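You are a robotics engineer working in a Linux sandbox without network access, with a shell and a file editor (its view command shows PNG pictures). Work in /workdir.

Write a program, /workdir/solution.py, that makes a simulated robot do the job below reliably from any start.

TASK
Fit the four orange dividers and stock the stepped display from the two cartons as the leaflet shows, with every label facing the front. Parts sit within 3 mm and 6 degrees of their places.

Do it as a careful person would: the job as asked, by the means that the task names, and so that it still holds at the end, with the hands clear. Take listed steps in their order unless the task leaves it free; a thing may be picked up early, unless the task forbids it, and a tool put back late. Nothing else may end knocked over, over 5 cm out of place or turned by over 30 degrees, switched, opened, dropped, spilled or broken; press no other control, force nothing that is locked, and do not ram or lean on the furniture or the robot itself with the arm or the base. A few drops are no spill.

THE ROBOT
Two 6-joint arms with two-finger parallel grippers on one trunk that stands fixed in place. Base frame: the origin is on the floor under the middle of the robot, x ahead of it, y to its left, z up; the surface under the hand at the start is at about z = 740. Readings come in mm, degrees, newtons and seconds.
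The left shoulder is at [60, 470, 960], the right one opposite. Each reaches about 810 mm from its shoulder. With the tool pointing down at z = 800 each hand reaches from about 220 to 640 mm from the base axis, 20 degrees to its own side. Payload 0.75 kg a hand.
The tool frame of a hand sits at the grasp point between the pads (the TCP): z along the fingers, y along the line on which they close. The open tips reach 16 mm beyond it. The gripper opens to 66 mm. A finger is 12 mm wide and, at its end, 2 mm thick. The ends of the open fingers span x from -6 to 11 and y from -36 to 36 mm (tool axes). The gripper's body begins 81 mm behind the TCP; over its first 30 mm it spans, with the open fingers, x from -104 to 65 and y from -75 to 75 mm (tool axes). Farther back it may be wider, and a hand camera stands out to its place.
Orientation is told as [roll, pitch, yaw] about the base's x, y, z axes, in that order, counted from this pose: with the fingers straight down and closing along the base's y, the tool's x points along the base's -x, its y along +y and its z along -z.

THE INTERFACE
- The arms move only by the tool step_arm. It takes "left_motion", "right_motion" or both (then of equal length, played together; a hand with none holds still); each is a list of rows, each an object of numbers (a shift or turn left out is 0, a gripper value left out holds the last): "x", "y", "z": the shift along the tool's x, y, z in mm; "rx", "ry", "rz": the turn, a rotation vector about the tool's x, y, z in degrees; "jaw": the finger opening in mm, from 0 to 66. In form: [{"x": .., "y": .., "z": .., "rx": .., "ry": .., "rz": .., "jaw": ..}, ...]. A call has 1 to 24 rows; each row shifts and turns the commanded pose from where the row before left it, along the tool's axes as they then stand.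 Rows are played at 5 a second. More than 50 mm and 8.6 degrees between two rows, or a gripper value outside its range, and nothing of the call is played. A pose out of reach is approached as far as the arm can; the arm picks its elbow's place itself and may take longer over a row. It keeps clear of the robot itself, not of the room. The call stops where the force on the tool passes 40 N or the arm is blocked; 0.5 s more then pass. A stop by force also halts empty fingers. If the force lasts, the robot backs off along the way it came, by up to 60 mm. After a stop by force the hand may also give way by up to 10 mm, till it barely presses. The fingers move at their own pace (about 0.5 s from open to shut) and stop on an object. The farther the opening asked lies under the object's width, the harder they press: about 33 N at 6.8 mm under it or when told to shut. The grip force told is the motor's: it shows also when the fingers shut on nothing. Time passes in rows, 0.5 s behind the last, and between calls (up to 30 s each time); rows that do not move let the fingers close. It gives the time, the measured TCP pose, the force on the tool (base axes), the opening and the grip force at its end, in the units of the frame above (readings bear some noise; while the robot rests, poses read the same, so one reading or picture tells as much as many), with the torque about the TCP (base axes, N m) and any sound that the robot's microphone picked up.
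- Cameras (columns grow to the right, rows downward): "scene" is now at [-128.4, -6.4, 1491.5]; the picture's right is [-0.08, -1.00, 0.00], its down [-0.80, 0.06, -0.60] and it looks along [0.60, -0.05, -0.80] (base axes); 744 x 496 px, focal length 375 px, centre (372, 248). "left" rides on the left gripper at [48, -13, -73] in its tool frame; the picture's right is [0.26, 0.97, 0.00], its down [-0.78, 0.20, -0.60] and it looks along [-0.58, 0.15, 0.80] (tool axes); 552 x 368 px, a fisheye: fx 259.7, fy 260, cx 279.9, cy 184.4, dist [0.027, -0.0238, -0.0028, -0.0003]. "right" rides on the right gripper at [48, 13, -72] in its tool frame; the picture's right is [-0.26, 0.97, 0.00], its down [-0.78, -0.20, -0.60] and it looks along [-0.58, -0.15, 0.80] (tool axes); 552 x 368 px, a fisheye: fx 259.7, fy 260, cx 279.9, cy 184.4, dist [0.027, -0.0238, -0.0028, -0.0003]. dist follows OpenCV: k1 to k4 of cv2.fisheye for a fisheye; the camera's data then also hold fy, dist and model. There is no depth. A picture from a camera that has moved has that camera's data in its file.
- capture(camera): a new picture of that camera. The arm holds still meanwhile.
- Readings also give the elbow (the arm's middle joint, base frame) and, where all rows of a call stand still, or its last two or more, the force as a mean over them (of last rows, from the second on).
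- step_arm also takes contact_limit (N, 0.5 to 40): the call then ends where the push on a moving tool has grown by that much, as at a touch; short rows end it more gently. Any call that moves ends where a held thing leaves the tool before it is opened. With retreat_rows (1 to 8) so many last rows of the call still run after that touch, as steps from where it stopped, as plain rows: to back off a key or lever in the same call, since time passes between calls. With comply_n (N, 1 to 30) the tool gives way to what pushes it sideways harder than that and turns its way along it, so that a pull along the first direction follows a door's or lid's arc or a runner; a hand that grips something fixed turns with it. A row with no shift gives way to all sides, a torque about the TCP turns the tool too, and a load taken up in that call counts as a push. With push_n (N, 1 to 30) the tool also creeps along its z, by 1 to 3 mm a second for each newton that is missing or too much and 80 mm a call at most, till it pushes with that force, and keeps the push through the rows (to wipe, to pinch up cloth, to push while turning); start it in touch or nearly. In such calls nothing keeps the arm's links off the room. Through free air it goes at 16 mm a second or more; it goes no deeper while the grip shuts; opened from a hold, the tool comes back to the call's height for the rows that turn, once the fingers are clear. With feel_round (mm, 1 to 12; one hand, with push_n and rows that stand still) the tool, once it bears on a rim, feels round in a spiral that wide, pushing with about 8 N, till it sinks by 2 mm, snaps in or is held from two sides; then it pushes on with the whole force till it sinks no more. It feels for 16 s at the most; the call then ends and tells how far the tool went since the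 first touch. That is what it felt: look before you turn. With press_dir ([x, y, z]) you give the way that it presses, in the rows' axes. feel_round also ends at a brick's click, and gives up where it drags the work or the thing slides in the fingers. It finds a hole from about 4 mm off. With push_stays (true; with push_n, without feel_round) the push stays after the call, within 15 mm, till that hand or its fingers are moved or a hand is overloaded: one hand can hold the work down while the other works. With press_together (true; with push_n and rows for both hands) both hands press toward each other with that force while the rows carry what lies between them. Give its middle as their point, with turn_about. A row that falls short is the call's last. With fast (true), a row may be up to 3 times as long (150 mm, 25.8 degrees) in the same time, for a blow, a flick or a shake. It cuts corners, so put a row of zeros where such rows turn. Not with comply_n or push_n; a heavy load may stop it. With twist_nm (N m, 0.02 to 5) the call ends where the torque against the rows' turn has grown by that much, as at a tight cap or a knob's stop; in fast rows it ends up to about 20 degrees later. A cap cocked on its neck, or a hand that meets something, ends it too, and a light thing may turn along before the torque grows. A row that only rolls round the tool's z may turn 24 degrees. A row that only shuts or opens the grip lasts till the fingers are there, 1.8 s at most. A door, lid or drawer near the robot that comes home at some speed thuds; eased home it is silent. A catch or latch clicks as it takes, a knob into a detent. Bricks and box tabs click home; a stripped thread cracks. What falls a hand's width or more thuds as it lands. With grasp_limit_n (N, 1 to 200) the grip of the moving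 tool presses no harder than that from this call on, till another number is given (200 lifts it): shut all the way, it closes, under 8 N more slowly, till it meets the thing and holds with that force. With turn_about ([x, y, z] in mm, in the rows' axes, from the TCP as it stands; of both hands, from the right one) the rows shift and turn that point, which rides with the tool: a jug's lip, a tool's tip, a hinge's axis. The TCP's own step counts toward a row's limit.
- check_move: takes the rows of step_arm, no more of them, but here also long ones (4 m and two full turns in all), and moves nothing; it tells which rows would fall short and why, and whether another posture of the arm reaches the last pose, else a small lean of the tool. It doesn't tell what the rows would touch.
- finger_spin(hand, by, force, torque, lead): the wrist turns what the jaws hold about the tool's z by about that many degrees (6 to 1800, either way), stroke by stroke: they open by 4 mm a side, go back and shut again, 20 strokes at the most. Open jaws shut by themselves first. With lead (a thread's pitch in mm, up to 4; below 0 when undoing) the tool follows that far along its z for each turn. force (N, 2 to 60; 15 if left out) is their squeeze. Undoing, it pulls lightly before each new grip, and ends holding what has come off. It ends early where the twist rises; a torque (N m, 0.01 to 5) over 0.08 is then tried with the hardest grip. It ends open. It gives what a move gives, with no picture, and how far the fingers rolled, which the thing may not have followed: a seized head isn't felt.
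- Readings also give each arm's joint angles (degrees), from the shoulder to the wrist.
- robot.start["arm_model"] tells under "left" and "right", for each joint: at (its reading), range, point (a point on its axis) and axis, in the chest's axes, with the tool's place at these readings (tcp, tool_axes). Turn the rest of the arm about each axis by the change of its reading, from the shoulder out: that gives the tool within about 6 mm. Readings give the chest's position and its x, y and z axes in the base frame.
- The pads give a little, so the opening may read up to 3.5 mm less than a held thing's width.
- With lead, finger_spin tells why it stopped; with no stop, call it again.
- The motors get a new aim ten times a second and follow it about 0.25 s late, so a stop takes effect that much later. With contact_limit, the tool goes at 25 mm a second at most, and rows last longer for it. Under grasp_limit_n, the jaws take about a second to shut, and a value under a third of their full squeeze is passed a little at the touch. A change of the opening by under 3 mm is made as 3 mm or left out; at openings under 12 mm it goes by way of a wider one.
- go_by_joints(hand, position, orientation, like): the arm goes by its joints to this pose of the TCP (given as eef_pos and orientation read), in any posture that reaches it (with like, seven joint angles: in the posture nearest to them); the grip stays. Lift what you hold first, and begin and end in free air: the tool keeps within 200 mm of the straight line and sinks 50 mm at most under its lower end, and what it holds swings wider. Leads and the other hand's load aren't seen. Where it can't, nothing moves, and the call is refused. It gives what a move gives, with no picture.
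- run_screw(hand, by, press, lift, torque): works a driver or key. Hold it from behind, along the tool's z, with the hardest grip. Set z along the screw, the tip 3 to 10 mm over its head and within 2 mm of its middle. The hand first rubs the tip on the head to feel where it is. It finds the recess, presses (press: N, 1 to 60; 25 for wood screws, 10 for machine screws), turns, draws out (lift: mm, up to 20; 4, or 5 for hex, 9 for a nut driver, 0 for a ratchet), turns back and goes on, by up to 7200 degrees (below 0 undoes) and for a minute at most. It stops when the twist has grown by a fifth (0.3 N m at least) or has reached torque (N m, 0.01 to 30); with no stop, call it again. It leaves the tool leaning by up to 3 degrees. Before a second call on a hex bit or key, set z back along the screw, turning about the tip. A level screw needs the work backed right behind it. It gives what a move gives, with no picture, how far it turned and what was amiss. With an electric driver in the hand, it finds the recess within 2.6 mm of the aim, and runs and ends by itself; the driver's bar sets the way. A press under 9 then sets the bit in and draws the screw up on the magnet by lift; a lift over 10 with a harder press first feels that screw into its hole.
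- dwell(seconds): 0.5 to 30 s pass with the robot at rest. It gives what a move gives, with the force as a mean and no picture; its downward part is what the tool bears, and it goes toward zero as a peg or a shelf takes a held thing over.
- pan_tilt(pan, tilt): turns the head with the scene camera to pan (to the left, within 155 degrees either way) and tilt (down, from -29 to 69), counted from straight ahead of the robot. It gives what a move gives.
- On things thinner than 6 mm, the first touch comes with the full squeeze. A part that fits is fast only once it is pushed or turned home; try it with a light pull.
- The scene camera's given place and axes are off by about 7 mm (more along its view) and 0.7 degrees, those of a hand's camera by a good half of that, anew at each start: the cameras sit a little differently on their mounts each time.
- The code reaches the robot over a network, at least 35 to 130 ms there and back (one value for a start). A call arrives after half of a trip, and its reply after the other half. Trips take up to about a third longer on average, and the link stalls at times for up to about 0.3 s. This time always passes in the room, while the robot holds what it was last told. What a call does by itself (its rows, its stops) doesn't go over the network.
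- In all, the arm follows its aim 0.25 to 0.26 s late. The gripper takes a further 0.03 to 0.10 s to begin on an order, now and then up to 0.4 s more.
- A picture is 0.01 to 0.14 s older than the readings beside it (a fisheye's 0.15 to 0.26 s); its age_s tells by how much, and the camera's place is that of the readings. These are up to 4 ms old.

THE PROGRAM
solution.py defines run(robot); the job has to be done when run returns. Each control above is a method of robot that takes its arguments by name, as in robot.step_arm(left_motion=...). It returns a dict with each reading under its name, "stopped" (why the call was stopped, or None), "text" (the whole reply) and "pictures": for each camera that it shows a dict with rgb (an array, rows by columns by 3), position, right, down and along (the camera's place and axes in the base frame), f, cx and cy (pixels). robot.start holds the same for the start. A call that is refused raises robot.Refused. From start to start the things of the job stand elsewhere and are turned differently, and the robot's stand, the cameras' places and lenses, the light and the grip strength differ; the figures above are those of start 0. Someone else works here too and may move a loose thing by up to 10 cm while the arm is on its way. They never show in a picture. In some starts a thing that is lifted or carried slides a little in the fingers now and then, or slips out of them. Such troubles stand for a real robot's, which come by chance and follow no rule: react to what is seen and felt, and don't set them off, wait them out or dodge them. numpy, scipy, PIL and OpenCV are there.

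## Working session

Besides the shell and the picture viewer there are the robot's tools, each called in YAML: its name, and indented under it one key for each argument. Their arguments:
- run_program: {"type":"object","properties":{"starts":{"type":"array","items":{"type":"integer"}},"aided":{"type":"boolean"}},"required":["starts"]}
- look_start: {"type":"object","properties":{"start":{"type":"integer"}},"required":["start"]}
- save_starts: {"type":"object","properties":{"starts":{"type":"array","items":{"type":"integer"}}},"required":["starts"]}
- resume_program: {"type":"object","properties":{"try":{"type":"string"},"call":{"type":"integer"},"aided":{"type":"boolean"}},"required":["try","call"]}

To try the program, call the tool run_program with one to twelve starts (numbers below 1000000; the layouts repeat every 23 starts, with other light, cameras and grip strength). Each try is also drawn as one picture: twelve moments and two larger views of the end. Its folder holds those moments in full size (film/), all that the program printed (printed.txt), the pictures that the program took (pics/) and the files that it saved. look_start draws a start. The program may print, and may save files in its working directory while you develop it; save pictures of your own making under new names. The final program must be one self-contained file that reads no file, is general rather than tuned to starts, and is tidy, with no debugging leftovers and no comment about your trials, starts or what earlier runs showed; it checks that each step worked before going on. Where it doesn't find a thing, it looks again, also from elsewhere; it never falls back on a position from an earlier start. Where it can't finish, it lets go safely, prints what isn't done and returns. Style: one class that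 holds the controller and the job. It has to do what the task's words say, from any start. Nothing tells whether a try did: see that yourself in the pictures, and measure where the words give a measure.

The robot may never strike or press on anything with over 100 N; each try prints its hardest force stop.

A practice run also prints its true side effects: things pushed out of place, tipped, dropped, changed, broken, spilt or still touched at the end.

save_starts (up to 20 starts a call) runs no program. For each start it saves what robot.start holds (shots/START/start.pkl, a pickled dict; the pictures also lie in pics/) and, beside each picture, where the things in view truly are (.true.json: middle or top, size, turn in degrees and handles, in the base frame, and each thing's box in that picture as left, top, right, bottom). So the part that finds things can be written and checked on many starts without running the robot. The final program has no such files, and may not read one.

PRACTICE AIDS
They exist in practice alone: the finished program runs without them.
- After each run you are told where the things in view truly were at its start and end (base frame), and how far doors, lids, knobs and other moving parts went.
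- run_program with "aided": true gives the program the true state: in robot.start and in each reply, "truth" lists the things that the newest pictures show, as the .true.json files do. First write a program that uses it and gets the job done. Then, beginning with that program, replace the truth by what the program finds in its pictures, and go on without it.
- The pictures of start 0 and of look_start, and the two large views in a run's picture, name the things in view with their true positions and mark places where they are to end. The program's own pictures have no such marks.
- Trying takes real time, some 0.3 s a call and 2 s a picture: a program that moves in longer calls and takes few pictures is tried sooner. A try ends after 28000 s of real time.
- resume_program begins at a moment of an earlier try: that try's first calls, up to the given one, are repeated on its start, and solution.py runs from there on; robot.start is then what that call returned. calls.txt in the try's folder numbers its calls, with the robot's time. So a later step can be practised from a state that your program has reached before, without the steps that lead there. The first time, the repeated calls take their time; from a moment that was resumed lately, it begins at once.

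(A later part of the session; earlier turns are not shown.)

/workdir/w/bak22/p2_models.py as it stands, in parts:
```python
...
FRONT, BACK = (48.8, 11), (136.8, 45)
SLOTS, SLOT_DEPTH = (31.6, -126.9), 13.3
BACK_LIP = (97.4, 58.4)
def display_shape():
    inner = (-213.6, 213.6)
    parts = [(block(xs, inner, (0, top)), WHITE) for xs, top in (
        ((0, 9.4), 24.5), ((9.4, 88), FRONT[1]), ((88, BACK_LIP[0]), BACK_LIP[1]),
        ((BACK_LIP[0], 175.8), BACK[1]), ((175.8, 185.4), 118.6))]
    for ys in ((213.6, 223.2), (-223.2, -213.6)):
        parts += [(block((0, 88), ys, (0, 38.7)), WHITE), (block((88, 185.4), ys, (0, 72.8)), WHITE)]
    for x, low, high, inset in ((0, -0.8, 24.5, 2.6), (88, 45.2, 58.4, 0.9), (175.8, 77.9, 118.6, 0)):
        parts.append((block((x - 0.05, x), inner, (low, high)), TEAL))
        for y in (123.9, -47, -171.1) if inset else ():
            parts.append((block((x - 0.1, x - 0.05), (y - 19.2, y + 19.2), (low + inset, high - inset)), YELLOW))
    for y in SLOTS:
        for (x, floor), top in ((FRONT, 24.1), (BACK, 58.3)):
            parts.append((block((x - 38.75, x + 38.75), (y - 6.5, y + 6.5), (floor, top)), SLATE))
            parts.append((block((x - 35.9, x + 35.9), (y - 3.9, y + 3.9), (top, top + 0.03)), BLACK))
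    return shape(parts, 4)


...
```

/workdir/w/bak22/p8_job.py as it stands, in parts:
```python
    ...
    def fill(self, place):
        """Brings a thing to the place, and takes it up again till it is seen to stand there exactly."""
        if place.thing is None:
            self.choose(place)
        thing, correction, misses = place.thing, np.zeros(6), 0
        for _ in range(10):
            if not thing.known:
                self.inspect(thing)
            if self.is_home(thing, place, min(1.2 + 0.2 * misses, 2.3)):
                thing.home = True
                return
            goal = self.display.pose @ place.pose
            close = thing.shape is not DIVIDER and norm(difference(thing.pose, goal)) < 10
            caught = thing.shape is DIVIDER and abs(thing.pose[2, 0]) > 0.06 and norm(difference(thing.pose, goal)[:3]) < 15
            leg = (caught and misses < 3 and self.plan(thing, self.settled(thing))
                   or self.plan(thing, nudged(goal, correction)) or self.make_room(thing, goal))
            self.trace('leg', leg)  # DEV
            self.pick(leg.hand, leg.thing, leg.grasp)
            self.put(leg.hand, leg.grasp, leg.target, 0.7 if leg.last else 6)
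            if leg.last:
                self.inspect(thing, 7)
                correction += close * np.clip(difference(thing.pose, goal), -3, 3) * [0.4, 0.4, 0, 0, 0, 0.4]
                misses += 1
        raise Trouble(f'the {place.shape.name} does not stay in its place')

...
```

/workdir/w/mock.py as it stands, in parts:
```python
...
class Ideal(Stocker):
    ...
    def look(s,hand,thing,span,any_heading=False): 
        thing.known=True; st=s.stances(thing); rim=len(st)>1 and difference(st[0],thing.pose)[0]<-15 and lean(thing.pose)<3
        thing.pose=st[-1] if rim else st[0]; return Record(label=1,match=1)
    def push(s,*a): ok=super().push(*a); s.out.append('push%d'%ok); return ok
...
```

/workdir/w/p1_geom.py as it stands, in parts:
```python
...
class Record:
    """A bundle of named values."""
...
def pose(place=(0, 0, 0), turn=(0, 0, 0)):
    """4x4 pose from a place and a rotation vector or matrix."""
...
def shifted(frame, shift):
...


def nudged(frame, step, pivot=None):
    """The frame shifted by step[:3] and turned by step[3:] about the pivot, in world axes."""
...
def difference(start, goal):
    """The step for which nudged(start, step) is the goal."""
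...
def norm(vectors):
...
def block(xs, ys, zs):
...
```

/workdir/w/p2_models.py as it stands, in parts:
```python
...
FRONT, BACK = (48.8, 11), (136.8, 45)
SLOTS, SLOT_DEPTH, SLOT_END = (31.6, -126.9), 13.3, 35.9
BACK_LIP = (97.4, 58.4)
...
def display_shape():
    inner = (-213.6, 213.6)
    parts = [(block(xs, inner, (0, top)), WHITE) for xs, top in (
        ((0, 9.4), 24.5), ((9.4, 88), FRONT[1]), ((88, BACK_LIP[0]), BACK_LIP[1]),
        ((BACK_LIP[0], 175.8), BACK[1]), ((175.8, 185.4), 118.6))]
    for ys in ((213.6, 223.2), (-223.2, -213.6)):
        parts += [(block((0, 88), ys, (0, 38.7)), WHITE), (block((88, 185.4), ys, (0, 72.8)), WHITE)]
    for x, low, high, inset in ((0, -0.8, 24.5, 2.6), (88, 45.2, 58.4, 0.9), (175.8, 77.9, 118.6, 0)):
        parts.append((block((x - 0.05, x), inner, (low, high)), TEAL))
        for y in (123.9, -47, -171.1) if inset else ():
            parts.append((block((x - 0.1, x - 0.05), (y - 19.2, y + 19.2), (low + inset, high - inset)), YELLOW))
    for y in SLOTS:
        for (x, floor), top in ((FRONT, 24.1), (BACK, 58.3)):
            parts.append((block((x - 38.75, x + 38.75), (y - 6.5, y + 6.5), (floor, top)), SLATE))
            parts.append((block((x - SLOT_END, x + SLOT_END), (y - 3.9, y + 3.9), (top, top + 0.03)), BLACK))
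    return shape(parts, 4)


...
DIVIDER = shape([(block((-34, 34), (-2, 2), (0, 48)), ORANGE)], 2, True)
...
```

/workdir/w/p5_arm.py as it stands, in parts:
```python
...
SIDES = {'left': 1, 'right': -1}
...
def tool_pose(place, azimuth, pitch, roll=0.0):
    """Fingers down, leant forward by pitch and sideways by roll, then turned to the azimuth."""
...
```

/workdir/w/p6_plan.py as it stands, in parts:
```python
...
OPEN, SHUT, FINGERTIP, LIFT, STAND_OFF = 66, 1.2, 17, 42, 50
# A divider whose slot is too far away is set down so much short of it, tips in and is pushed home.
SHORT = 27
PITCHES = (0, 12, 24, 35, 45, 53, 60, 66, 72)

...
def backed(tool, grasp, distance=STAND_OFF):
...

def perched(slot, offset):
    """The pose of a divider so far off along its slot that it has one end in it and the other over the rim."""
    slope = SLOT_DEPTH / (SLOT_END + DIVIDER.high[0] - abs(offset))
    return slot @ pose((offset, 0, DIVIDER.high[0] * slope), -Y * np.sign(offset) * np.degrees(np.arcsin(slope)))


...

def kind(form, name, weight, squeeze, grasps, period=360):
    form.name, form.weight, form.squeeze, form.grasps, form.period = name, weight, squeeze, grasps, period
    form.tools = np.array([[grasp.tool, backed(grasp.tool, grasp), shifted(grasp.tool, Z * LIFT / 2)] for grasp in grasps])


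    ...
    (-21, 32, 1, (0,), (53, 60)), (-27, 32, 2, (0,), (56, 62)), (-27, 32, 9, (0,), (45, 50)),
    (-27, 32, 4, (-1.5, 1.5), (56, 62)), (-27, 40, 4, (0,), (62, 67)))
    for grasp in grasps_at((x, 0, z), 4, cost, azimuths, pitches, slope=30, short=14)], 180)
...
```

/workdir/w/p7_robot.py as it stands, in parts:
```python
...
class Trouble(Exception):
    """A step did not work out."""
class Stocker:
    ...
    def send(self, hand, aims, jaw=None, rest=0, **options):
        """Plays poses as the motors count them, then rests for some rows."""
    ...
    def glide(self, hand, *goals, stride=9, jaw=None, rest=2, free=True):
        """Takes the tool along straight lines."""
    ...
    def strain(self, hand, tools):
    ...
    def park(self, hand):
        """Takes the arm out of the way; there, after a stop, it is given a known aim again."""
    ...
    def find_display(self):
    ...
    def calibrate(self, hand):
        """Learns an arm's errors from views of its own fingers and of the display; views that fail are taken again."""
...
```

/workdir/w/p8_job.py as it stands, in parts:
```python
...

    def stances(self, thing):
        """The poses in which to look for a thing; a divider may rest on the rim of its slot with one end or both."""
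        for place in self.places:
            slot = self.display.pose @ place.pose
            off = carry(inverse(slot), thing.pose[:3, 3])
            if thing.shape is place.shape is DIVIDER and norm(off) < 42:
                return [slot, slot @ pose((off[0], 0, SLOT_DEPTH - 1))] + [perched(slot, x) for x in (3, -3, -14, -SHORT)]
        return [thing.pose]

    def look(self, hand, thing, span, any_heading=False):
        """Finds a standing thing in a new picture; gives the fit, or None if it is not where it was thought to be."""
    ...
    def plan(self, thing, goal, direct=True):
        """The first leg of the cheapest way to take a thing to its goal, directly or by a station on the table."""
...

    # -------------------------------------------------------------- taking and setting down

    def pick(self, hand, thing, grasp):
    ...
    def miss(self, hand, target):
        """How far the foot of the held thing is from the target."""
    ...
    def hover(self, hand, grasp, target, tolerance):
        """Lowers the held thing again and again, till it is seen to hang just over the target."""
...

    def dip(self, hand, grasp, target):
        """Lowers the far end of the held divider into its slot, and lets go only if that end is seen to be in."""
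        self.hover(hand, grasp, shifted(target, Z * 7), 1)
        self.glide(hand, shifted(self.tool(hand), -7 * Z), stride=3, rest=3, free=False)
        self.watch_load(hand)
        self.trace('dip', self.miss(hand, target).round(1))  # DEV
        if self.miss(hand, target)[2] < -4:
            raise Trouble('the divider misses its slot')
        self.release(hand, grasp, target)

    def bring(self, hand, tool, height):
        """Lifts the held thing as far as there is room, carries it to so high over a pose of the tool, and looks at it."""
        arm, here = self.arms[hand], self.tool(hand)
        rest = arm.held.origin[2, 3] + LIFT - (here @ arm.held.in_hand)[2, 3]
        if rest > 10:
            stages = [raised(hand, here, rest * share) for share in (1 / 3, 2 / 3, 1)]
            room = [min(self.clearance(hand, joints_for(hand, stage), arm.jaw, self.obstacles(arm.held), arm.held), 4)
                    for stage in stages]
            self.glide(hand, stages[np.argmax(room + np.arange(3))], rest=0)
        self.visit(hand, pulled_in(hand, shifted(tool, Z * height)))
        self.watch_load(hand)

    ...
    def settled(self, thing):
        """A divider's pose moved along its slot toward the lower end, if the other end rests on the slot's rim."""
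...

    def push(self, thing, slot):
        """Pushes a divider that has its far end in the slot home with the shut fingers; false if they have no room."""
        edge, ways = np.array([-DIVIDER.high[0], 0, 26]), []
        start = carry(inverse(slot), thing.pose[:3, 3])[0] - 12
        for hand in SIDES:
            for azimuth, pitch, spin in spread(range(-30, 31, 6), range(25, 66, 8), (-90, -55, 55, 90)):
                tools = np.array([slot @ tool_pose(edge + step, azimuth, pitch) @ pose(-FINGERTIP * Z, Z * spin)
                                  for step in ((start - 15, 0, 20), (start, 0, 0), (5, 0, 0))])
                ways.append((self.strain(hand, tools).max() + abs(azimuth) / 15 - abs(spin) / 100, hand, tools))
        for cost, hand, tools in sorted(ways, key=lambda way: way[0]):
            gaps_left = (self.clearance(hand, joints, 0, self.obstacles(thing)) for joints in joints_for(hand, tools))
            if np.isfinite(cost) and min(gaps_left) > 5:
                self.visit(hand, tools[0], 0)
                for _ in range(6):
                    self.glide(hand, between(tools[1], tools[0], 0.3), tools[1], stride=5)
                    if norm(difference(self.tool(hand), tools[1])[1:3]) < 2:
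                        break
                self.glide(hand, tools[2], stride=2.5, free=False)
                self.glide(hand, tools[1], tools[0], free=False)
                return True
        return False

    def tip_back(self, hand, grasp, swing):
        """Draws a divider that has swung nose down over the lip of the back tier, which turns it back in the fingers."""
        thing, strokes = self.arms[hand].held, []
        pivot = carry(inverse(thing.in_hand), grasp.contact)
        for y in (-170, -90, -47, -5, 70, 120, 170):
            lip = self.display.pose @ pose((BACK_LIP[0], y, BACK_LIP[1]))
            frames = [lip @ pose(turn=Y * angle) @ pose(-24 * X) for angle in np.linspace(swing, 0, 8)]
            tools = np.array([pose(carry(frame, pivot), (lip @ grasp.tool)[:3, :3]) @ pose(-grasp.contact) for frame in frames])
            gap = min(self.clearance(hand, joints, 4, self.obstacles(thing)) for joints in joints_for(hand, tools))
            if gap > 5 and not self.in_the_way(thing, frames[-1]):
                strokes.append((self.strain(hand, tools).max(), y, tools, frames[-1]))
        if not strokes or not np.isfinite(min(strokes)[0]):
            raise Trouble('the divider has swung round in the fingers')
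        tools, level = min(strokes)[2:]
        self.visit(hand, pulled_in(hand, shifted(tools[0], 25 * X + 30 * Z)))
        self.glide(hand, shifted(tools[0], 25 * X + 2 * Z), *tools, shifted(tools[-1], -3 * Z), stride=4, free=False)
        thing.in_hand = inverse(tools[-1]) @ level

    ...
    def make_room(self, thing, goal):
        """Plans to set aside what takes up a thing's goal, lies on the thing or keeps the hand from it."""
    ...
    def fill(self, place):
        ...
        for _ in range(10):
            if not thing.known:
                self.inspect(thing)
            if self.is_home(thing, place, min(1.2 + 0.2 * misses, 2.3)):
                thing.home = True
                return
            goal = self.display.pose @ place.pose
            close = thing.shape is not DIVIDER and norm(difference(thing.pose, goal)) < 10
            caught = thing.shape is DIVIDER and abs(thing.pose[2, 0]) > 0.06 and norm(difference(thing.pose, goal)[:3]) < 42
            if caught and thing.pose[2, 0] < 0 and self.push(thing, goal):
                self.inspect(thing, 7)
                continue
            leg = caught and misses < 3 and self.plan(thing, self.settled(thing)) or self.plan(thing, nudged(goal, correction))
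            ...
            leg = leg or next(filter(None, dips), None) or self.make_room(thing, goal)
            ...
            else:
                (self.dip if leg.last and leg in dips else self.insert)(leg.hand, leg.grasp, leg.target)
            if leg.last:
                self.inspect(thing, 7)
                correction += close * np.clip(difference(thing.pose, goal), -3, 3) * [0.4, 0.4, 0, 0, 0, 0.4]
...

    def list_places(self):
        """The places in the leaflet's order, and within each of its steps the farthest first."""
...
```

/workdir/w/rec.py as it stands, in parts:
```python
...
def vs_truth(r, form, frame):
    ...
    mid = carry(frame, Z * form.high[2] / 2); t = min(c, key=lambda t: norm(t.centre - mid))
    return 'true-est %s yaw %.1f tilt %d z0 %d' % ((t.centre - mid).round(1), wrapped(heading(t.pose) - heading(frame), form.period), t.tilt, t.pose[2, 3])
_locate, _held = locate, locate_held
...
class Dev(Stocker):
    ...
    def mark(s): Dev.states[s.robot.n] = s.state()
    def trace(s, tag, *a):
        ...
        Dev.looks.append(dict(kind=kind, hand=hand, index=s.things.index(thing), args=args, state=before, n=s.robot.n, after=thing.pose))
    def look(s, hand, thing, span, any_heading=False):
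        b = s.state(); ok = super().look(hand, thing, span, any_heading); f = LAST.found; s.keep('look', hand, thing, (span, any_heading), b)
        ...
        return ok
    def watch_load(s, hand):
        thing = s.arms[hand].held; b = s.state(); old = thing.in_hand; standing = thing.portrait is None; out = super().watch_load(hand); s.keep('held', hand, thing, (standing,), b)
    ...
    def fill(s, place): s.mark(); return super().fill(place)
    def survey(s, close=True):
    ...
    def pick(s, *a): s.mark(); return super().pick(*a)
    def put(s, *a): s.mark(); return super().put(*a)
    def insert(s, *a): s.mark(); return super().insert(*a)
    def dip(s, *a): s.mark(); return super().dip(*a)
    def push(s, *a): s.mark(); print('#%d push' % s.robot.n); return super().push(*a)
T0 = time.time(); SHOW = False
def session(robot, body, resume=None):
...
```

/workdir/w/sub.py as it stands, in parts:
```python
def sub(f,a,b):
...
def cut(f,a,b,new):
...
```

```bash
cd /workdir/w; export OMP_NUM_THREADS=1 OPENBLAS_NUM_THREADS=1
cat > ed.py <<'E'
from sub import *
cut('p6_plan.py','def perched(slot','def kind(form','''def leaning(slot, roll):
    """The pose of a divider that stands in the mouth of a slot and leans toward the nearer arm."""
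    return slot @ pose(Z * (SLOT_DEPTH - 5), -X * roll * np.sign(slot[1, 3]))


''')
sub('p6_plan.py','''# A divider whose slot is too far away is set down so much short of it, tips in and is pushed home.
SHORT = 27
''','')
sub('p6_plan.py','(-27, 40, 4, (0,), (62, 67))','(-27, 40, 4, (0,), (56, 62))')
sub('p2_models.py','SLOTS, SLOT_DEPTH, SLOT_END = (31.6, -126.9), 13.3, 35.9','SLOTS, SLOT_DEPTH = (31.6, -126.9), 13.3')
sub('p2_models.py','block((x - SLOT_END, x + SLOT_END)','block((x - 35.9, x + 35.9)')
cut('p8_job.py','    def stances(self, thing):','    def look(',
'''    def stances(self, thing):
        """The poses in which to look for a thing; a divider may rest on the rim of its slot or lean in its mouth."""
        for place in self.places:
            slot = self.display.pose @ place.pose
            if thing.shape is place.shape is DIVIDER and norm(slot[:3, 3] - thing.pose[:3, 3]) < 25:
                tilts = ((0, 0, 0), (3, 6, -11), (-3, 6, 11), (0, 12, 0))
                return [slot @ pose((x, 0, z), Y * tilt) for x, z, tilt in tilts] + [leaning(slot, 18)]
        return [thing.pose]

''')
cut('p8_job.py','    def dip(self','    def bring(','')
cut('p8_job.py','    def push(self','    def tip_back(','''    def lean_in(self, hand, grasp, target):
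        """Sets a divider leaning into the mouth of a far slot, and rights it with one finger so that it drops in."""
        arm, inward = self.arms[hand], -SIDES[hand]
        for _ in range(6):
            self.hover(hand, grasp, shifted(target, Z * 6), 0.8)
            self.glide(hand, shifted(self.tool(hand), -8 * Z), stride=3, rest=3, free=False)
            self.watch_load(hand)
            self.trace('dip', self.miss(hand, target).round(1), arm.held.pose[2, :2])  # DEV
            if self.miss(hand, target)[2] > -2 and abs(arm.held.pose[2, 0]) < 0.05:
                break
        else:
            raise Trouble('the divider misses its slot')
        slot = self.stances(arm.held)[0]
        tools = np.array([slot @ tool_pose((-18, inward, 38), inward * azimuth, 60) @ pose((0, inward * 7, -FINGERTIP))
                          for azimuth in range(8, 36, 2)])
        tool = tools[np.isfinite(self.strain(hand, tools)).argmax()]
        self.send(hand, [], 14, rest=2)
        arm.held.pose, arm.held = slot, None
        self.glide(hand, tool, stride=3, free=False)
        self.glide(hand, backed(tool, grasp), rest=3)

''')
cut('p8_job.py',"            caught = thing.shape is DIVIDER and","            if leg.last:\n                self.inspect",'''            caught = thing.shape is DIVIDER and abs(thing.pose[2, 0]) > 0.06 and norm(difference(thing.pose, goal)[:3]) < 15
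            leg = caught and misses < 3 and self.plan(thing, self.settled(thing)) or self.plan(thing, nudged(goal, correction))
            far = not leg and thing.shape is DIVIDER and self.plan_leaning(thing, goal)
            leg = leg or far or self.make_room(thing, goal)
            self.trace('leg', leg)  # DEV
            self.pick(leg.hand, leg.thing, leg.grasp)
            if leg.thing.shape is not DIVIDER:
                self.put(leg.hand, leg.grasp, leg.target, 0.7 if leg.last else 6)
            else:
                (self.lean_in if far and leg.last else self.insert)(leg.hand, leg.grasp, leg.target)
''')
sub('p8_job.py','''    # -------------------------------------------------------------- taking and setting down
''','''    def plan_leaning(self, thing, slot):
        """The plan with the least lean that brings a divider well within reach of a far slot."""
        for roll in range(6, 22, 2):
            if self.plan(thing, leaning(slot, roll - 1)):
                return self.plan(thing, leaning(slot, roll))
        return None

    # -------------------------------------------------------------- taking and setting down
''')
cut('mock.py','''
        thing.known=True; st=s.stances''','    def watch_load',''' thing.known=True; thing.pose=s.stances(thing)[0]; return Record(label=1,match=1)
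''')
cut('rec.py','    def dip(s','T0 = time.time()','''    def lean_in(s, *a): s.mark(); return super().lean_in(*a)
''')
E
python3 ed.py; python3 mock.py "(2,)"; cat res.py; cat > e10.py <<'E'
def body(r, s):
    if not s.places:
        s.find_display(); s.survey(close=False); s.calibrate('left'); s.calibrate('right'); s.list_places(); s.survey()
    s.fill(s.places[0]); s.fill(s.places[1]); s.park('left'); s.park('right')
    r.capture(camera='scene')
def run(robot): session(robot, body, RESUME)
RESUME = None
SHOW = True
E
sed -i 's/^SHOW = True/SHOW = False/' e10.py; ./mk.sh rec.py e10.py
```

```text
2 div:r56 div:r45 div:r53 div:r24 tal:l66 can:r24> can:r60 tal:l53 can:r24> can:r45 gel:r35 too:l24> too:l28 too:l12> too:l28 tub:r35 tub:r24 glu:r24 | open [] calls 318 40s
RESUME=('017_start22',72)
1959 ../solution.py
```

run_program:
  starts: [25,48,71,94]
  aided: true

```text
start 25: the program ran to its end; ended at 331 s after 136 calls; force stops 0; side effects: none; picture: runs/024_start25/film.png
truly, at the start (base frame, mm): shelf divider middle [433.0, 83.0, 772.0], turned -69.0 degrees; shelf divider middle [451.0, 36.0, 772.0], turned -69.0 degrees; shelf divider middle [469.0, -10.0, 772.0], turned -69.0 degrees; shelf divider middle [487.0, -57.0, 772.0], turned -69.0 degrees; baby talc bottle middle [592.0, 411.0, 828.0], turned -33.0 degrees; baby talc bottle middle [627.0, 323.0, 828.0], turned -118.0 degrees; body spray can middle [675.0, -457.0, 808.0], turned -62.0 degrees; body spray can middle [628.0, -533.0, 808.0], turned -167.0 degrees; blue gel bottle middle [556.0, -488.0, 812.0], turned -52.0 degrees; mint toothpaste box middle [524.0, 336.0, 761.0], turned -64.0 degrees; mint toothpaste box middle [455.0, 308.0, 761.0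], turned -73.0 degrees; cotton swab tub middle [603.0, -412.0, 787.0], turned 173.0 degrees; cotton swab tub middle [484.0, -443.0, 787.0], turned -82.0 degrees; school glue bottle middle [531.0, -367.0, 798.0], turned -177.0 degrees; divider rest middle [460.0, 13.0, 752.0], turned -69.0 degrees; shallow carton middle [534.0, 339.0, 757.0], turned -68.0 degrees
truly, at the end (base frame, mm): shelf divider middle [699.0, -177.0, 810.0], turned -90.0 degrees; shelf divider middle [699.0, -17.0, 810.0], turned -90.0 degrees; shelf divider middle [469.0, -10.0, 772.0], turned -69.0 degrees; shelf divider middle [486.0, -57.0, 772.0], turned -69.0 degrees; baby talc bottle middle [592.0, 411.0, 828.0], turned -33.0 degrees; baby talc bottle middle [627.0, 323.0, 828.0], turned -118.0 degrees; body spray can middle [675.0, -457.0, 808.0], turned -62.0 degrees; body spray can middle [628.0, -533.0, 808.0], turned -167.0 degrees; blue gel bottle middle [556.0, -488.0, 812.0], turned -52.0 degrees; mint toothpaste box middle [524.0, 336.0, 761.0], turned -64.0 degrees; mint toothpaste box middle [455.0, 308.0, 761.0], turned -73.0 degrees; cotton swab tub middle [603.0, -412.0, 787.0], turned 173.0 degrees; cotton swab tub middle [484.0, -443.0, 787.0], turned -82.0 degrees; school glue bottle middle [531.0, -367.0, 798.0], turned -177.0 degrees; shallow carton middle [579.0, -450.0, 757.0], turned -122.0 degrees; shallow carton middle [534.0, 339.0, 757.0], turned -68.0 degrees
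calls 136 time 313
 legs 2

start 48: the program ran to its end; ended at 319 s after 126 calls; force stops 0; side effects: none; picture: runs/024_start48/film.png
truly, at the start (base frame, mm): shelf divider middle [433.0, 83.0, 772.0], turned -69.0 degrees; shelf divider middle [451.0, 36.0, 772.0], turned -69.0 degrees; shelf divider middle [469.0, -10.0, 772.0], turned -69.0 degrees; shelf divider middle [487.0, -57.0, 772.0], turned -69.0 degrees; baby talc bottle middle [592.0, 411.0, 828.0], turned -33.0 degrees; baby talc bottle middle [627.0, 323.0, 828.0], turned -118.0 degrees; body spray can middle [675.0, -457.0, 808.0], turned -62.0 degrees; body spray can middle [628.0, -533.0, 808.0], turned -167.0 degrees; blue gel bottle middle [556.0, -488.0, 812.0], turned -52.0 degrees; mint toothpaste box middle [524.0, 336.0, 761.0], turned -64.0 degrees; mint toothpaste box middle [455.0, 308.0, 761.0], turned -73.0 degrees; cotton swab tub middle [603.0, -412.0, 787.0], turned 173.0 degrees; cotton swab tub middle [484.0, -443.0, 787.0], turned -82.0 degrees; school glue bottle middle [531.0, -367.0, 798.0], turned -177.0 degrees; divider rest middle [460.0, 13.0, 752.0], turned -69.0 degrees
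truly, at the end (base frame, mm): shelf divider middle [699.0, -177.0, 810.0], turned -91.0 degrees; shelf divider middle [451.0, 37.0, 772.0], turned -69.0 degrees; shelf divider middle [469.0, -10.0, 772.0], turned -69.0 degrees; shelf divider middle [699.0, -17.0, 810.0], turned -90.0 degrees; baby talc bottle middle [592.0, 411.0, 828.0], turned -33.0 degrees; baby talc bottle middle [627.0, 323.0, 828.0], turned -118.0 degrees; body spray can middle [675.0, -457.0, 808.0], turned -62.0 degrees; body spray can middle [628.0, -533.0, 808.0], turned -167.0 degrees; blue gel bottle middle [556.0, -488.0, 812.0], turned -52.0 degrees; mint toothpaste box middle [524.0, 336.0, 761.0], turned -64.0 degrees; mint toothpaste box middle [455.0, 308.0, 761.0], turned -73.0 degrees; cotton swab tub middle [603.0, -412.0, 787.0], turned 173.0 degrees; cotton swab tub middle [484.0, -443.0, 787.0], turned -82.0 degrees; school glue bottle middle [531.0, -367.0, 798.0], turned -177.0 degrees; shallow carton middle [579.0, -450.0, 757.0], turned -122.0 degrees; shallow carton middle [534.0, 339.0, 757.0], turned -68.0 degrees
calls 126 time 306
 legs 2

start 71: the program ran to its end; ended at 311 s after 128 calls; force stops 0; side effects: none; picture: runs/024_start71/film.png
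truly, at the start (base frame, mm): shelf divider middle [433.0, 83.0, 772.0], turned -69.0 degrees; shelf divider middle [451.0, 36.0, 772.0], turned -69.0 degrees; shelf divider middle [469.0, -10.0, 772.0], turned -69.0 degrees; shelf divider middle [487.0, -57.0, 772.0], turned -69.0 degrees; baby talc bottle middle [592.0, 411.0, 828.0], turned -33.0 degrees; baby talc bottle middle [627.0, 322.0, 828.0], turned -118.0 degrees; body spray can middle [675.0, -457.0, 808.0], turned -62.0 degrees; body spray can middle [627.0, -533.0, 808.0], turned -167.0 degrees; blue gel bottle middle [555.0, -488.0, 812.0], turned -52.0 degrees; mint toothpaste box middle [525.0, 336.0, 761.0], turned -64.0 degrees; mint toothpaste box middle [455.0, 308.0, 761.0], turned -73.0 degrees; cotton swab tub middle [603.0, -412.0, 787.0], turned 173.0 degrees; cotton swab tub middle [483.0, -443.0, 787.0], turned -82.0 degrees; school glue bottle middle [531.0, -367.0, 798.0], turned -177.0 degrees; divider rest middle [460.0, 13.0, 752.0], turned -69.0 degrees; shallow carton middle [534.0, 339.0, 757.0], turned -68.0 degrees
truly, at the end (base frame, mm): shelf divider middle [699.0, -177.0, 810.0], turned -90.0 degrees; shelf divider middle [699.0, -17.0, 810.0], turned -90.0 degrees; shelf divider middle [469.0, -10.0, 772.0], turned -69.0 degrees; shelf divider middle [487.0, -56.0, 772.0], turned -69.0 degrees; baby talc bottle middle [592.0, 411.0, 828.0], turned -33.0 degrees; baby talc bottle middle [627.0, 322.0, 828.0], turned -118.0 degrees; body spray can middle [675.0, -457.0, 808.0], turned -62.0 degrees; body spray can middle [627.0, -533.0, 808.0], turned -167.0 degrees; blue gel bottle middle [555.0, -488.0, 812.0], turned -52.0 degrees; mint toothpaste box middle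 [525.0, 336.0, 761.0], turned -64.0 degrees; mint toothpaste box middle [455.0, 308.0, 761.0], turned -73.0 degrees; cotton swab tub middle [603.0, -412.0, 787.0], turned 173.0 degrees; cotton swab tub middle [483.0, -443.0, 787.0], turned -82.0 degrees; school glue bottle middle [531.0, -367.0, 798.0], turned -177.0 degrees; shallow carton middle [579.0, -450.0, 757.0], turned -122.0 degrees; shallow carton middle [534.0, 339.0, 757.0], turned -68.0 degrees
calls 128 time 295
 legs 2

start 94: the program ran to its end; ended at 327 s after 135 calls; force stops 0; side effects: none; picture: runs/024_start94/film.png
truly, at the start (base frame, mm): shelf divider middle [433.0, 83.0, 772.0], turned -69.0 degrees; shelf divider middle [451.0, 36.0, 772.0], turned -69.0 degrees; shelf divider middle [469.0, -10.0, 772.0], turned -69.0 degrees; shelf divider middle [487.0, -57.0, 772.0], turned -69.0 degrees; baby talc bottle middle [592.0, 411.0, 828.0], turned -33.0 degrees; baby talc bottle middle [627.0, 323.0, 828.0], turned -118.0 degrees; body spray can middle [675.0, -457.0, 808.0], turned -62.0 degrees; body spray can middle [628.0, -533.0, 808.0], turned -167.0 degrees; blue gel bottle middle [556.0, -488.0, 812.0], turned -52.0 degrees; mint toothpaste box middle [524.0, 336.0, 761.0], turned -64.0 degrees; mint toothpaste box middle [455.0, 308.0, 761.0], turned -73.0 degrees; cotton swab tub middle [603.0, -412.0, 787.0], turned 173.0 degrees; cotton swab tub middle [484.0, -443.0, 787.0], turned -82.0 degrees; school glue bottle middle [531.0, -367.0, 798.0], turned -177.0 degrees; divider rest middle [460.0, 13.0, 752.0], turned -69.0 degrees; shallow carton middle [534.0, 339.0, 757.0], turned -68.0 degrees
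truly, at the end (base frame, mm): shelf divider middle [699.0, -177.0, 810.0], turned -90.0 degrees; shelf divider middle [451.0, 38.0, 772.0], turned -69.0 degrees; shelf divider middle [469.0, -9.0, 772.0], turned -69.0 degrees; shelf divider middle [699.0, -17.0, 810.0], turned -90.0 degrees; baby talc bottle middle [592.0, 411.0, 828.0], turned -33.0 degrees; baby talc bottle middle [627.0, 323.0, 828.0], turned -118.0 degrees; body spray can middle [675.0, -457.0, 808.0], turned -62.0 degrees; body spray can middle [628.0, -533.0, 808.0], turned -167.0 degrees; blue gel bottle middle [556.0, -488.0, 812.0], turned -52.0 degrees; mint toothpaste box middle [524.0, 336.0, 761.0], turned -64.0 degrees; mint toothpaste box middle [455.0, 308.0, 761.0], turned -73.0 degrees; cotton swab tub middle [603.0, -412.0, 787.0], turned 173.0 degrees; cotton swab tub middle [484.0, -443.0, 787.0], turned -82.0 degrees; school glue bottle middle [531.0, -367.0, 798.0], turned -177.0 degrees; shallow carton middle [579.0, -450.0, 757.0], turned -122.0 degrees; shallow carton middle [534.0, 339.0, 757.0], turned -68.0 degrees
calls 135 time 315
 legs 2
```

```bash
cd /workdir/w; export OMP_NUM_THREADS=1 OPENBLAS_NUM_THREADS=1
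for s in 25 48 71 94; do grep "dip\|OFF" ../runs/024_start$s/trace.txt | head -3 | cut -c1-130; done; grep "leg tooth\|look tooth.*OFF" ../runs/023_start25/trace.txt | cut -c1-150; echo; grep "leg \|OFF" ../runs/023_start33/trace.txt | grep -v divider | sed 's/true-est//; s/tilt 0 z0 [0-9]*//; s/ True / /' | cut -c1-110 | head -60
```

```text
     dip [-1.3 -1.  -1.8] [0.   0.31]
   #107 look divider True m 0.74 l 0.00 true-est [-0.9 -0.7  3.6] yaw 0.0 tilt 5 z0 786 OFF [0.1 0.4 0.1 0.1]
   #134 look divider True m 0.79 l 0.00 true-est [-0.6 -0.7  4.3] yaw -0.2 tilt 0 z0 786 OFF [-0.  -0.1 -0.7  0.3]
     dip [-0.4 -0.8  0.8] [-0.    0.31]
   #97 look divider True m 0.66 l 0.00 true-est [ 0.2 -0.8  2.5] yaw -0.3 tilt 5 z0 786 OFF [-0.   0.3  0.2  0.4]
   #124 look divider True m 0.72 l 0.00 true-est [ 0.3 -1.3  3.5] yaw -1.0 tilt 0 z0 786 OFF [-0.3  0.2 -0.8  0.1]
     dip [-1.4  0.7 -0.5] [0.   0.32]
   #96 look divider True m 0.76 l 0.00 true-est [-0.2 -1.2  3.7] yaw 0.1 tilt 5 z0 786 OFF [-0.   0.5 -0.  -0. ]
   #126 look divider True m 0.81 l 0.00 true-est [-0.  -1.3  4.4] yaw -0.6 tilt 0 z0 786 OFF [-0.2  0.2 -0.8  0.6]
     dip [-0.6 -1.  -1.9] [0.   0.31]
   #103 look divider True m 0.75 l 0.00 true-est [-0.6 -1.6  3.6] yaw -0.0 tilt 5 z0 786 OFF [-0.   0.5  0.1  0. ]
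   #133 look divider True m 0.80 l 0.00 true-est [-0.8 -1.9  4.2] yaw -0.8 tilt 0 z0 786 OFF [-0.   0.3 -0.6  0.8]
#988 leg toothpaste left pitch 24 az -150 [ 0.  0. 28.] to [280.   0. 737.] False 5.6 t 2282
#1005 leg toothpaste left pitch 28 az -96 [-4.4  0.  36. ] to [611.  74. 748.] True 3.4 t 2311
   #1032 look toothpaste True m 0.83 l 0.95 true-est [-0.2 -1.2  4.2] yaw -0.3 tilt 0 z0 752 OFF [ 0.9  1.1 -0.6 -0.6]
#1032 leg toothpaste left pitch 28 az -96 [-4.4  0.  36. ] to [611.  74. 748.] True 5.0 t 2353
   #1035 look toothpaste True m 0.75 l 0.95 true-est [-0.3 -0.5  4.4] yaw -0.4 tilt 0 z0 752 OFF [ 1.   0.4 -0.8 -0.6]
   #1059 look toothpaste True m 0.83 l 0.95 true-est [ 0.3 -0.5  4.2] yaw 0.2 tilt 0 z0 752 OFF [ 0.4  0.4 -0.6 -0.2]
#1061 leg toothpaste left pitch 24 az -150 [ 0.  0. 28.] to [280.   0. 737.] False 4.5 t 2396
#1079 leg toothpaste left pitch 28 az -96 [-4.4  0.  36. ] to [611.  74. 782.] True 2.3 t 2424
   #1119 look toothpaste True m 0.82 l 0.95 true-est [ 0.1 -0.4  3.8] yaw 0.1 tilt 0 z0 785 OFF [ 1.7  1.2 -0.5 -0.1]
#1119 leg toothpaste left pitch 28 az -96 [-4.4  0.  36. ] to [611.  74. 782.] True 2.8 t 2483
   #1122 look toothpaste True m 0.81 l 0.95 true-est [0.1 0.2 4.1] yaw 0.1 tilt 0 z0 785 OFF [ 1.7  0.7 -0.8 -0. ]
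   #1141 look toothpaste True m 0.86 l 0.95 true-est [ 0.1 -0.7  3.8] yaw -0.2 tilt 0 z0 785 OFF [ 2.6 -0.4 -0.5 -1.8]
#1141 leg toothpaste left pitch 28 az -95 [-4.4  0.  36. ] to [610.  74. 782.] True 3.6 t 2517
   #1144 look toothpaste True m 0.80 l 0.95 true-est [ 0.2 -0.   4.2] yaw -0.2 tilt 0 z0 785 OFF [ 2.5 -1.1 -0.8 -1.7]
   #1165 look toothpaste True m 0.83 l 0.95 true-est [-0.1 -0.7  3.8] yaw -0.5 tilt 0 z0 785 OFF [ 2.8  0.6 -0.5 -0.5]
#1165 leg toothpaste left pitch 28 az -95 [-4.4  0.  36. ] to [609.  74. 782.] True 3.1 t 2556
   #1168 look toothpaste True m 0.77 l 0.95 true-est [-0.1  0.2  4.2] yaw -0.5 tilt 0 z0 785 OFF [ 2.9 -0.3 -0.9 -0.5]
   #1182 look toothpaste True m 0.83 l 0.95 true-est [-0.5 -1.   3.9] yaw -0.3 tilt 0 z0 785 OFF [ 2.2 -0.1 -0.5 -0.7]
#1182 leg toothpaste left pitch 28 az -95 [-4.4  0.  36. ] to [608.  74. 782.] True 2.9 t 2583
   #1185 look toothpaste True m 0.80 l 0.95 true-est [-0.5 -0.2  4.2] yaw -0.2 tilt 0 z0 785 OFF [ 2.3 -1.  -0.8 -0.7]
   #1200 look toothpaste True m 0.67 l 0.95 true-est [-0.7 -0.6  3.8] yaw 0.3 tilt 0 z0 785 OFF [-1.6 -0.5 -0.4  1.8]
   #1388 look toothpaste True m 0.72 l 0.95 true-est [-1.  -0.4  4.1] yaw 0.4 tilt 0 z0 785 OFF [-1.2 -0.7 -0.7  1.7]

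#191 leg can right pitch 24 az 110 [  0.   0. 116.] to [280.  75. 740.] False 3.2 t 545
#208 leg can right pitch 53 az 40 [  0.   0. 116.] to [654.  -9. 785.] 1.5 t 581
   #236 look can m 0.60 l 0.83  [-5.4 -1.2  1.1] yaw 0.4  OFF [-0.9  0.3  0.1  1.6]
#239 leg talc left pitch 45 az -50 [ -2.73   3.25 161.24] to [654.  80. 785.] 0.7 t 640
   #260 look talc m 0.66 l 0.88  [-5.3 -0.9  1.9] yaw -0.1  OFF [-0.1 -1.5 -0.2 -0.9]
#260 leg talc left pitch 45 az -40 [ -3.25   2.73 161.24] to [654.  80. 785.] 0.7 t 681
   #263 look talc m 0.64 l 0.01  [-5.2 -2.2  2.1] yaw -1.5  OFF [-0.1 -0.3 -0.5  0.6]
   #278 look talc m 0.67 l 0.88  [-5.7 -1.5  1.9] yaw 0.3  OFF [-0.7 -2.9 -0.3 -1.2]
#278 leg talc left pitch 45 az -40 [ -3.25   2.73 161.24] to [655.  82. 785.] 0.7 t 706
   #281 look talc m 0.65 l 0.01  [-5.6 -2.6  2.2] yaw -1.2  OFF [-0.7 -1.8 -0.5  0.3]
   #295 look talc m 0.68 l 0.88  [-5.8 -1.   2. ] yaw -0.3  OFF [ 0.5 -1.5 -0.3 -0.6]
#302 leg can right pitch 24 az 110 [  0.   0. 116.] to [280.  75. 740.] False 2.4 t 757
#320 leg can right pitch 45 az 20 [ 0.  0. 88.] to [654. -84. 785.] 0.7 t 790
   #342 look can m 0.48 l 0.83  [-5.  -1.3  1.2] yaw 0.5  OFF [ 1.8  1.4 -0.1 -1.5]
#342 leg can right pitch 45 az 20 [ 0.  0. 88.] to [654. -84. 785.] 0.8 t 830
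   #345 look can m 0.55 l 0.68  [-5.3 -1.   1. ] yaw 0.3  OFF [ 2.   1.2  0.1 -1.2]
   #361 look can m 0.50 l 0.83  [-5.  -1.6  1.2] yaw 0.6  OFF [-1.2  1.7 -0.1 -0.5]
#361 leg can right pitch 45 az 20 [ 0.  0. 88.] to [655. -85. 785.] 0.8 t 860
   #364 look can m 0.53 l 0.72  [-5.2 -1.3  1.1] yaw 0.1  OFF [-1.   1.5  0.1 -0.1]
   #377 look can m 0.47 l 0.83  [-4.9 -1.2  1.2] yaw 0.4  OFF [ 0.7  0.3 -0.1 -0.3]
#388 leg talc left pitch 35 az -10 [ -3.39   0.6  161.91] to [655. 169. 785.] 0.4 t 918
   #414 look talc m 0.62 l 0.90  [-5.3 -0.8  2. ] yaw 0.1  OFF [ 2.  -2.1 -0.4 -0.1]
#414 leg talc left pitch 35 az -30 [ -2.98   1.72 161.91] to [655. 169. 785.] 0.3 t 967
   #416 look talc m 0.48 l 0.05  [-5.1 -3.6  2.3] yaw 0.9  OFF [ 1.7  0.8 -0.6 -0.8]
   #433 look talc m 0.52 l 0.90  [-5.5 -0.9  2.1] yaw 0.6  OFF [ 0.2 -3.  -0.4  0.4]
#433 leg talc left pitch 35 az -30 [ -2.98   1.72 161.91] to [654. 170. 785.] 0.3 t 997
   #435 look talc m 0.53 l 0.14  [-5.6 -3.1  2.4] yaw 0.7  OFF [ 0.3 -0.6 -0.7  0.3]
   #455 look talc m 0.61 l 0.90  [-4.8 -1.3  2. ] yaw 0.3  OFF [-0.5 -1.5 -0.3 -0.2]
#458 leg gel right pitch 35 az 20 [ 0.  0. 78.] to [ 654. -171.  785.] 0.5 t 1038
   #480 look gel m 0.58 l 0.84  [-4.8 -1.1  1. ] yaw -0.6  OFF [ 0.8  1.8 -0.1 -0.3]
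#480 leg gel right pitch 35 az 20 [ 0.  0. 78.] to [ 654. -171.  785.] 0.5 t 1080
   #483 look gel m 0.58 l 0.86  [-4.7 -1.   0.8] yaw -0.6  OFF [ 0.6  1.7  0.1 -0.4]
   #504 look gel m 0.57 l 0.84  [-5.  -1.9  0.8] yaw -1.3  OFF [0.9 1.5 0.1 0.3]
#504 leg gel right pitch 35 az 10 [ 0.  0. 78.] to [ 654. -171.  785.] 0.5 t 1109
   #507 look gel m 0.58 l 0.86  [-4.9 -1.8  0.7] yaw -1.3  OFF [0.9 1.5 0.2 0.3]
   #528 look gel m 0.60 l 0.84  [-4.7 -0.9  0.9] yaw -0.8  OFF [-1.3  0.5 -0.  -0.1]
#531 leg toothpaste left pitch 14 az 90 [-4.4  0.  36. ] to [567. 124. 751.] 3.4 t 1155
   #566 look toothpaste m 0.89 l 0.94  [-6.  -1.2  1.5] yaw -0.4  OFF [ 1.1 -2.2 -0.6 -0.6]
#566 leg toothpaste left pitch 14 az -90 [-4.4  0.  36. ] to [567. 124. 751.] 2.3 t 1208
   #569 look toothpaste m 0.74 l 0.96  [-6.1 -0.7  1.8] yaw -0.4  OFF [ 1.2 -2.8 -0.8 -0.5]
   #589 look toothpaste m 0.91 l 0.94  [-5.8 -0.5  1.6] yaw -0.2  OFF [ 2.   1.  -0.6  0.3]
#589 leg toothpaste left pitch 14 az -90 [-4.4  0.  36. ] to [566. 124. 751.] 2.6 t 1245
   #592 look toothpaste m 0.75 l 0.96  [-5.9  0.   1.8] yaw -0.3  OFF [ 2.   0.5 -0.8  0.3]
   #612 look toothpaste m 0.91 l 0.94  [-5.5 -0.8  1.6] yaw -0.1  OFF [ 1.6  1.4 -0.6  0.2]
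#612 leg toothpaste left pitch 14 az -90 [-4.4  0.  36. ] to [565. 123. 751.] 2.6 t 1282
   #615 look toothpaste m 0.72 l 0.96  [-5.5 -0.4  1.8] yaw -0.2  OFF [ 1.7  0.9 -0.8  0.3]
   #629 look toothpaste m 0.90 l 0.94  [-5.3 -0.5  1.6] yaw -0.1  OFF [-0.6 -0.9 -0.6  0.1]
#636 leg toothpaste left pitch 0 az 50 [ 0.  0. 28.] to [280.  75. 740.] False 8.8 t 1323
#655 leg toothpaste left pitch 18 az -93 [-4.4  0.  36. ] to [567. 124. 784.] 0.7 t 1355
   #676 look toothpaste m 0.92 l 0.94  [-6.1 -0.7  1.1] yaw 0.3  OFF [ 1.3  1.3 -0.4 -0.2]
#676 leg toothpaste left pitch 18 az -93 [-4.4  0.  36. ] to [567. 124. 784.] 0.7 t 1397
   #679 look toothpaste m 0.78 l 0.95  [-6.  -0.3  1.4] yaw 0.2  OFF [ 1.1  0.8 -0.8 -0.1]
   #694 look toothpaste m 0.92 l 0.94  [-6.2 -1.2  1. ] yaw 0.4  OFF [ 2.4 -0.3 -0.4 -0.3]
#694 leg toothpaste left pitch 18 az -93 [-4.4  0.  36. ] to [566. 125. 784.] 0.7 t 1428
   #697 look toothpaste m 0.79 l 0.96  [-6.1 -0.7  1.4] yaw 0.3  OFF [ 2.3 -0.8 -0.7 -0.2]
   #712 look toothpaste m 0.80 l 0.94  [-5.3 -0.7  0.9] yaw 0.0  OFF [-0.5  0.2 -0.2  0. ]
#716 leg tub right pitch 35 az 30 [-3.48 -2.01 84.73] to [567.  -9. 751.] 0.5 t 1467
   #739 look tub m 0.69 l 0.80  [-6.  -0.8  1.5] yaw -0.2  OFF [ 2.2  0.6 -0.3  0.2]
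#739 leg tub right pitch 35 az 30 [-3.48 -2.01 84.73] to [567.  -9. 751.] 0.5 t 1502
   #741 look tub m 0.72 l 0.77  [-6.2 -1.   1.7] yaw -0.3  OFF [ 2.4  0.7 -0.5  0.3]
```

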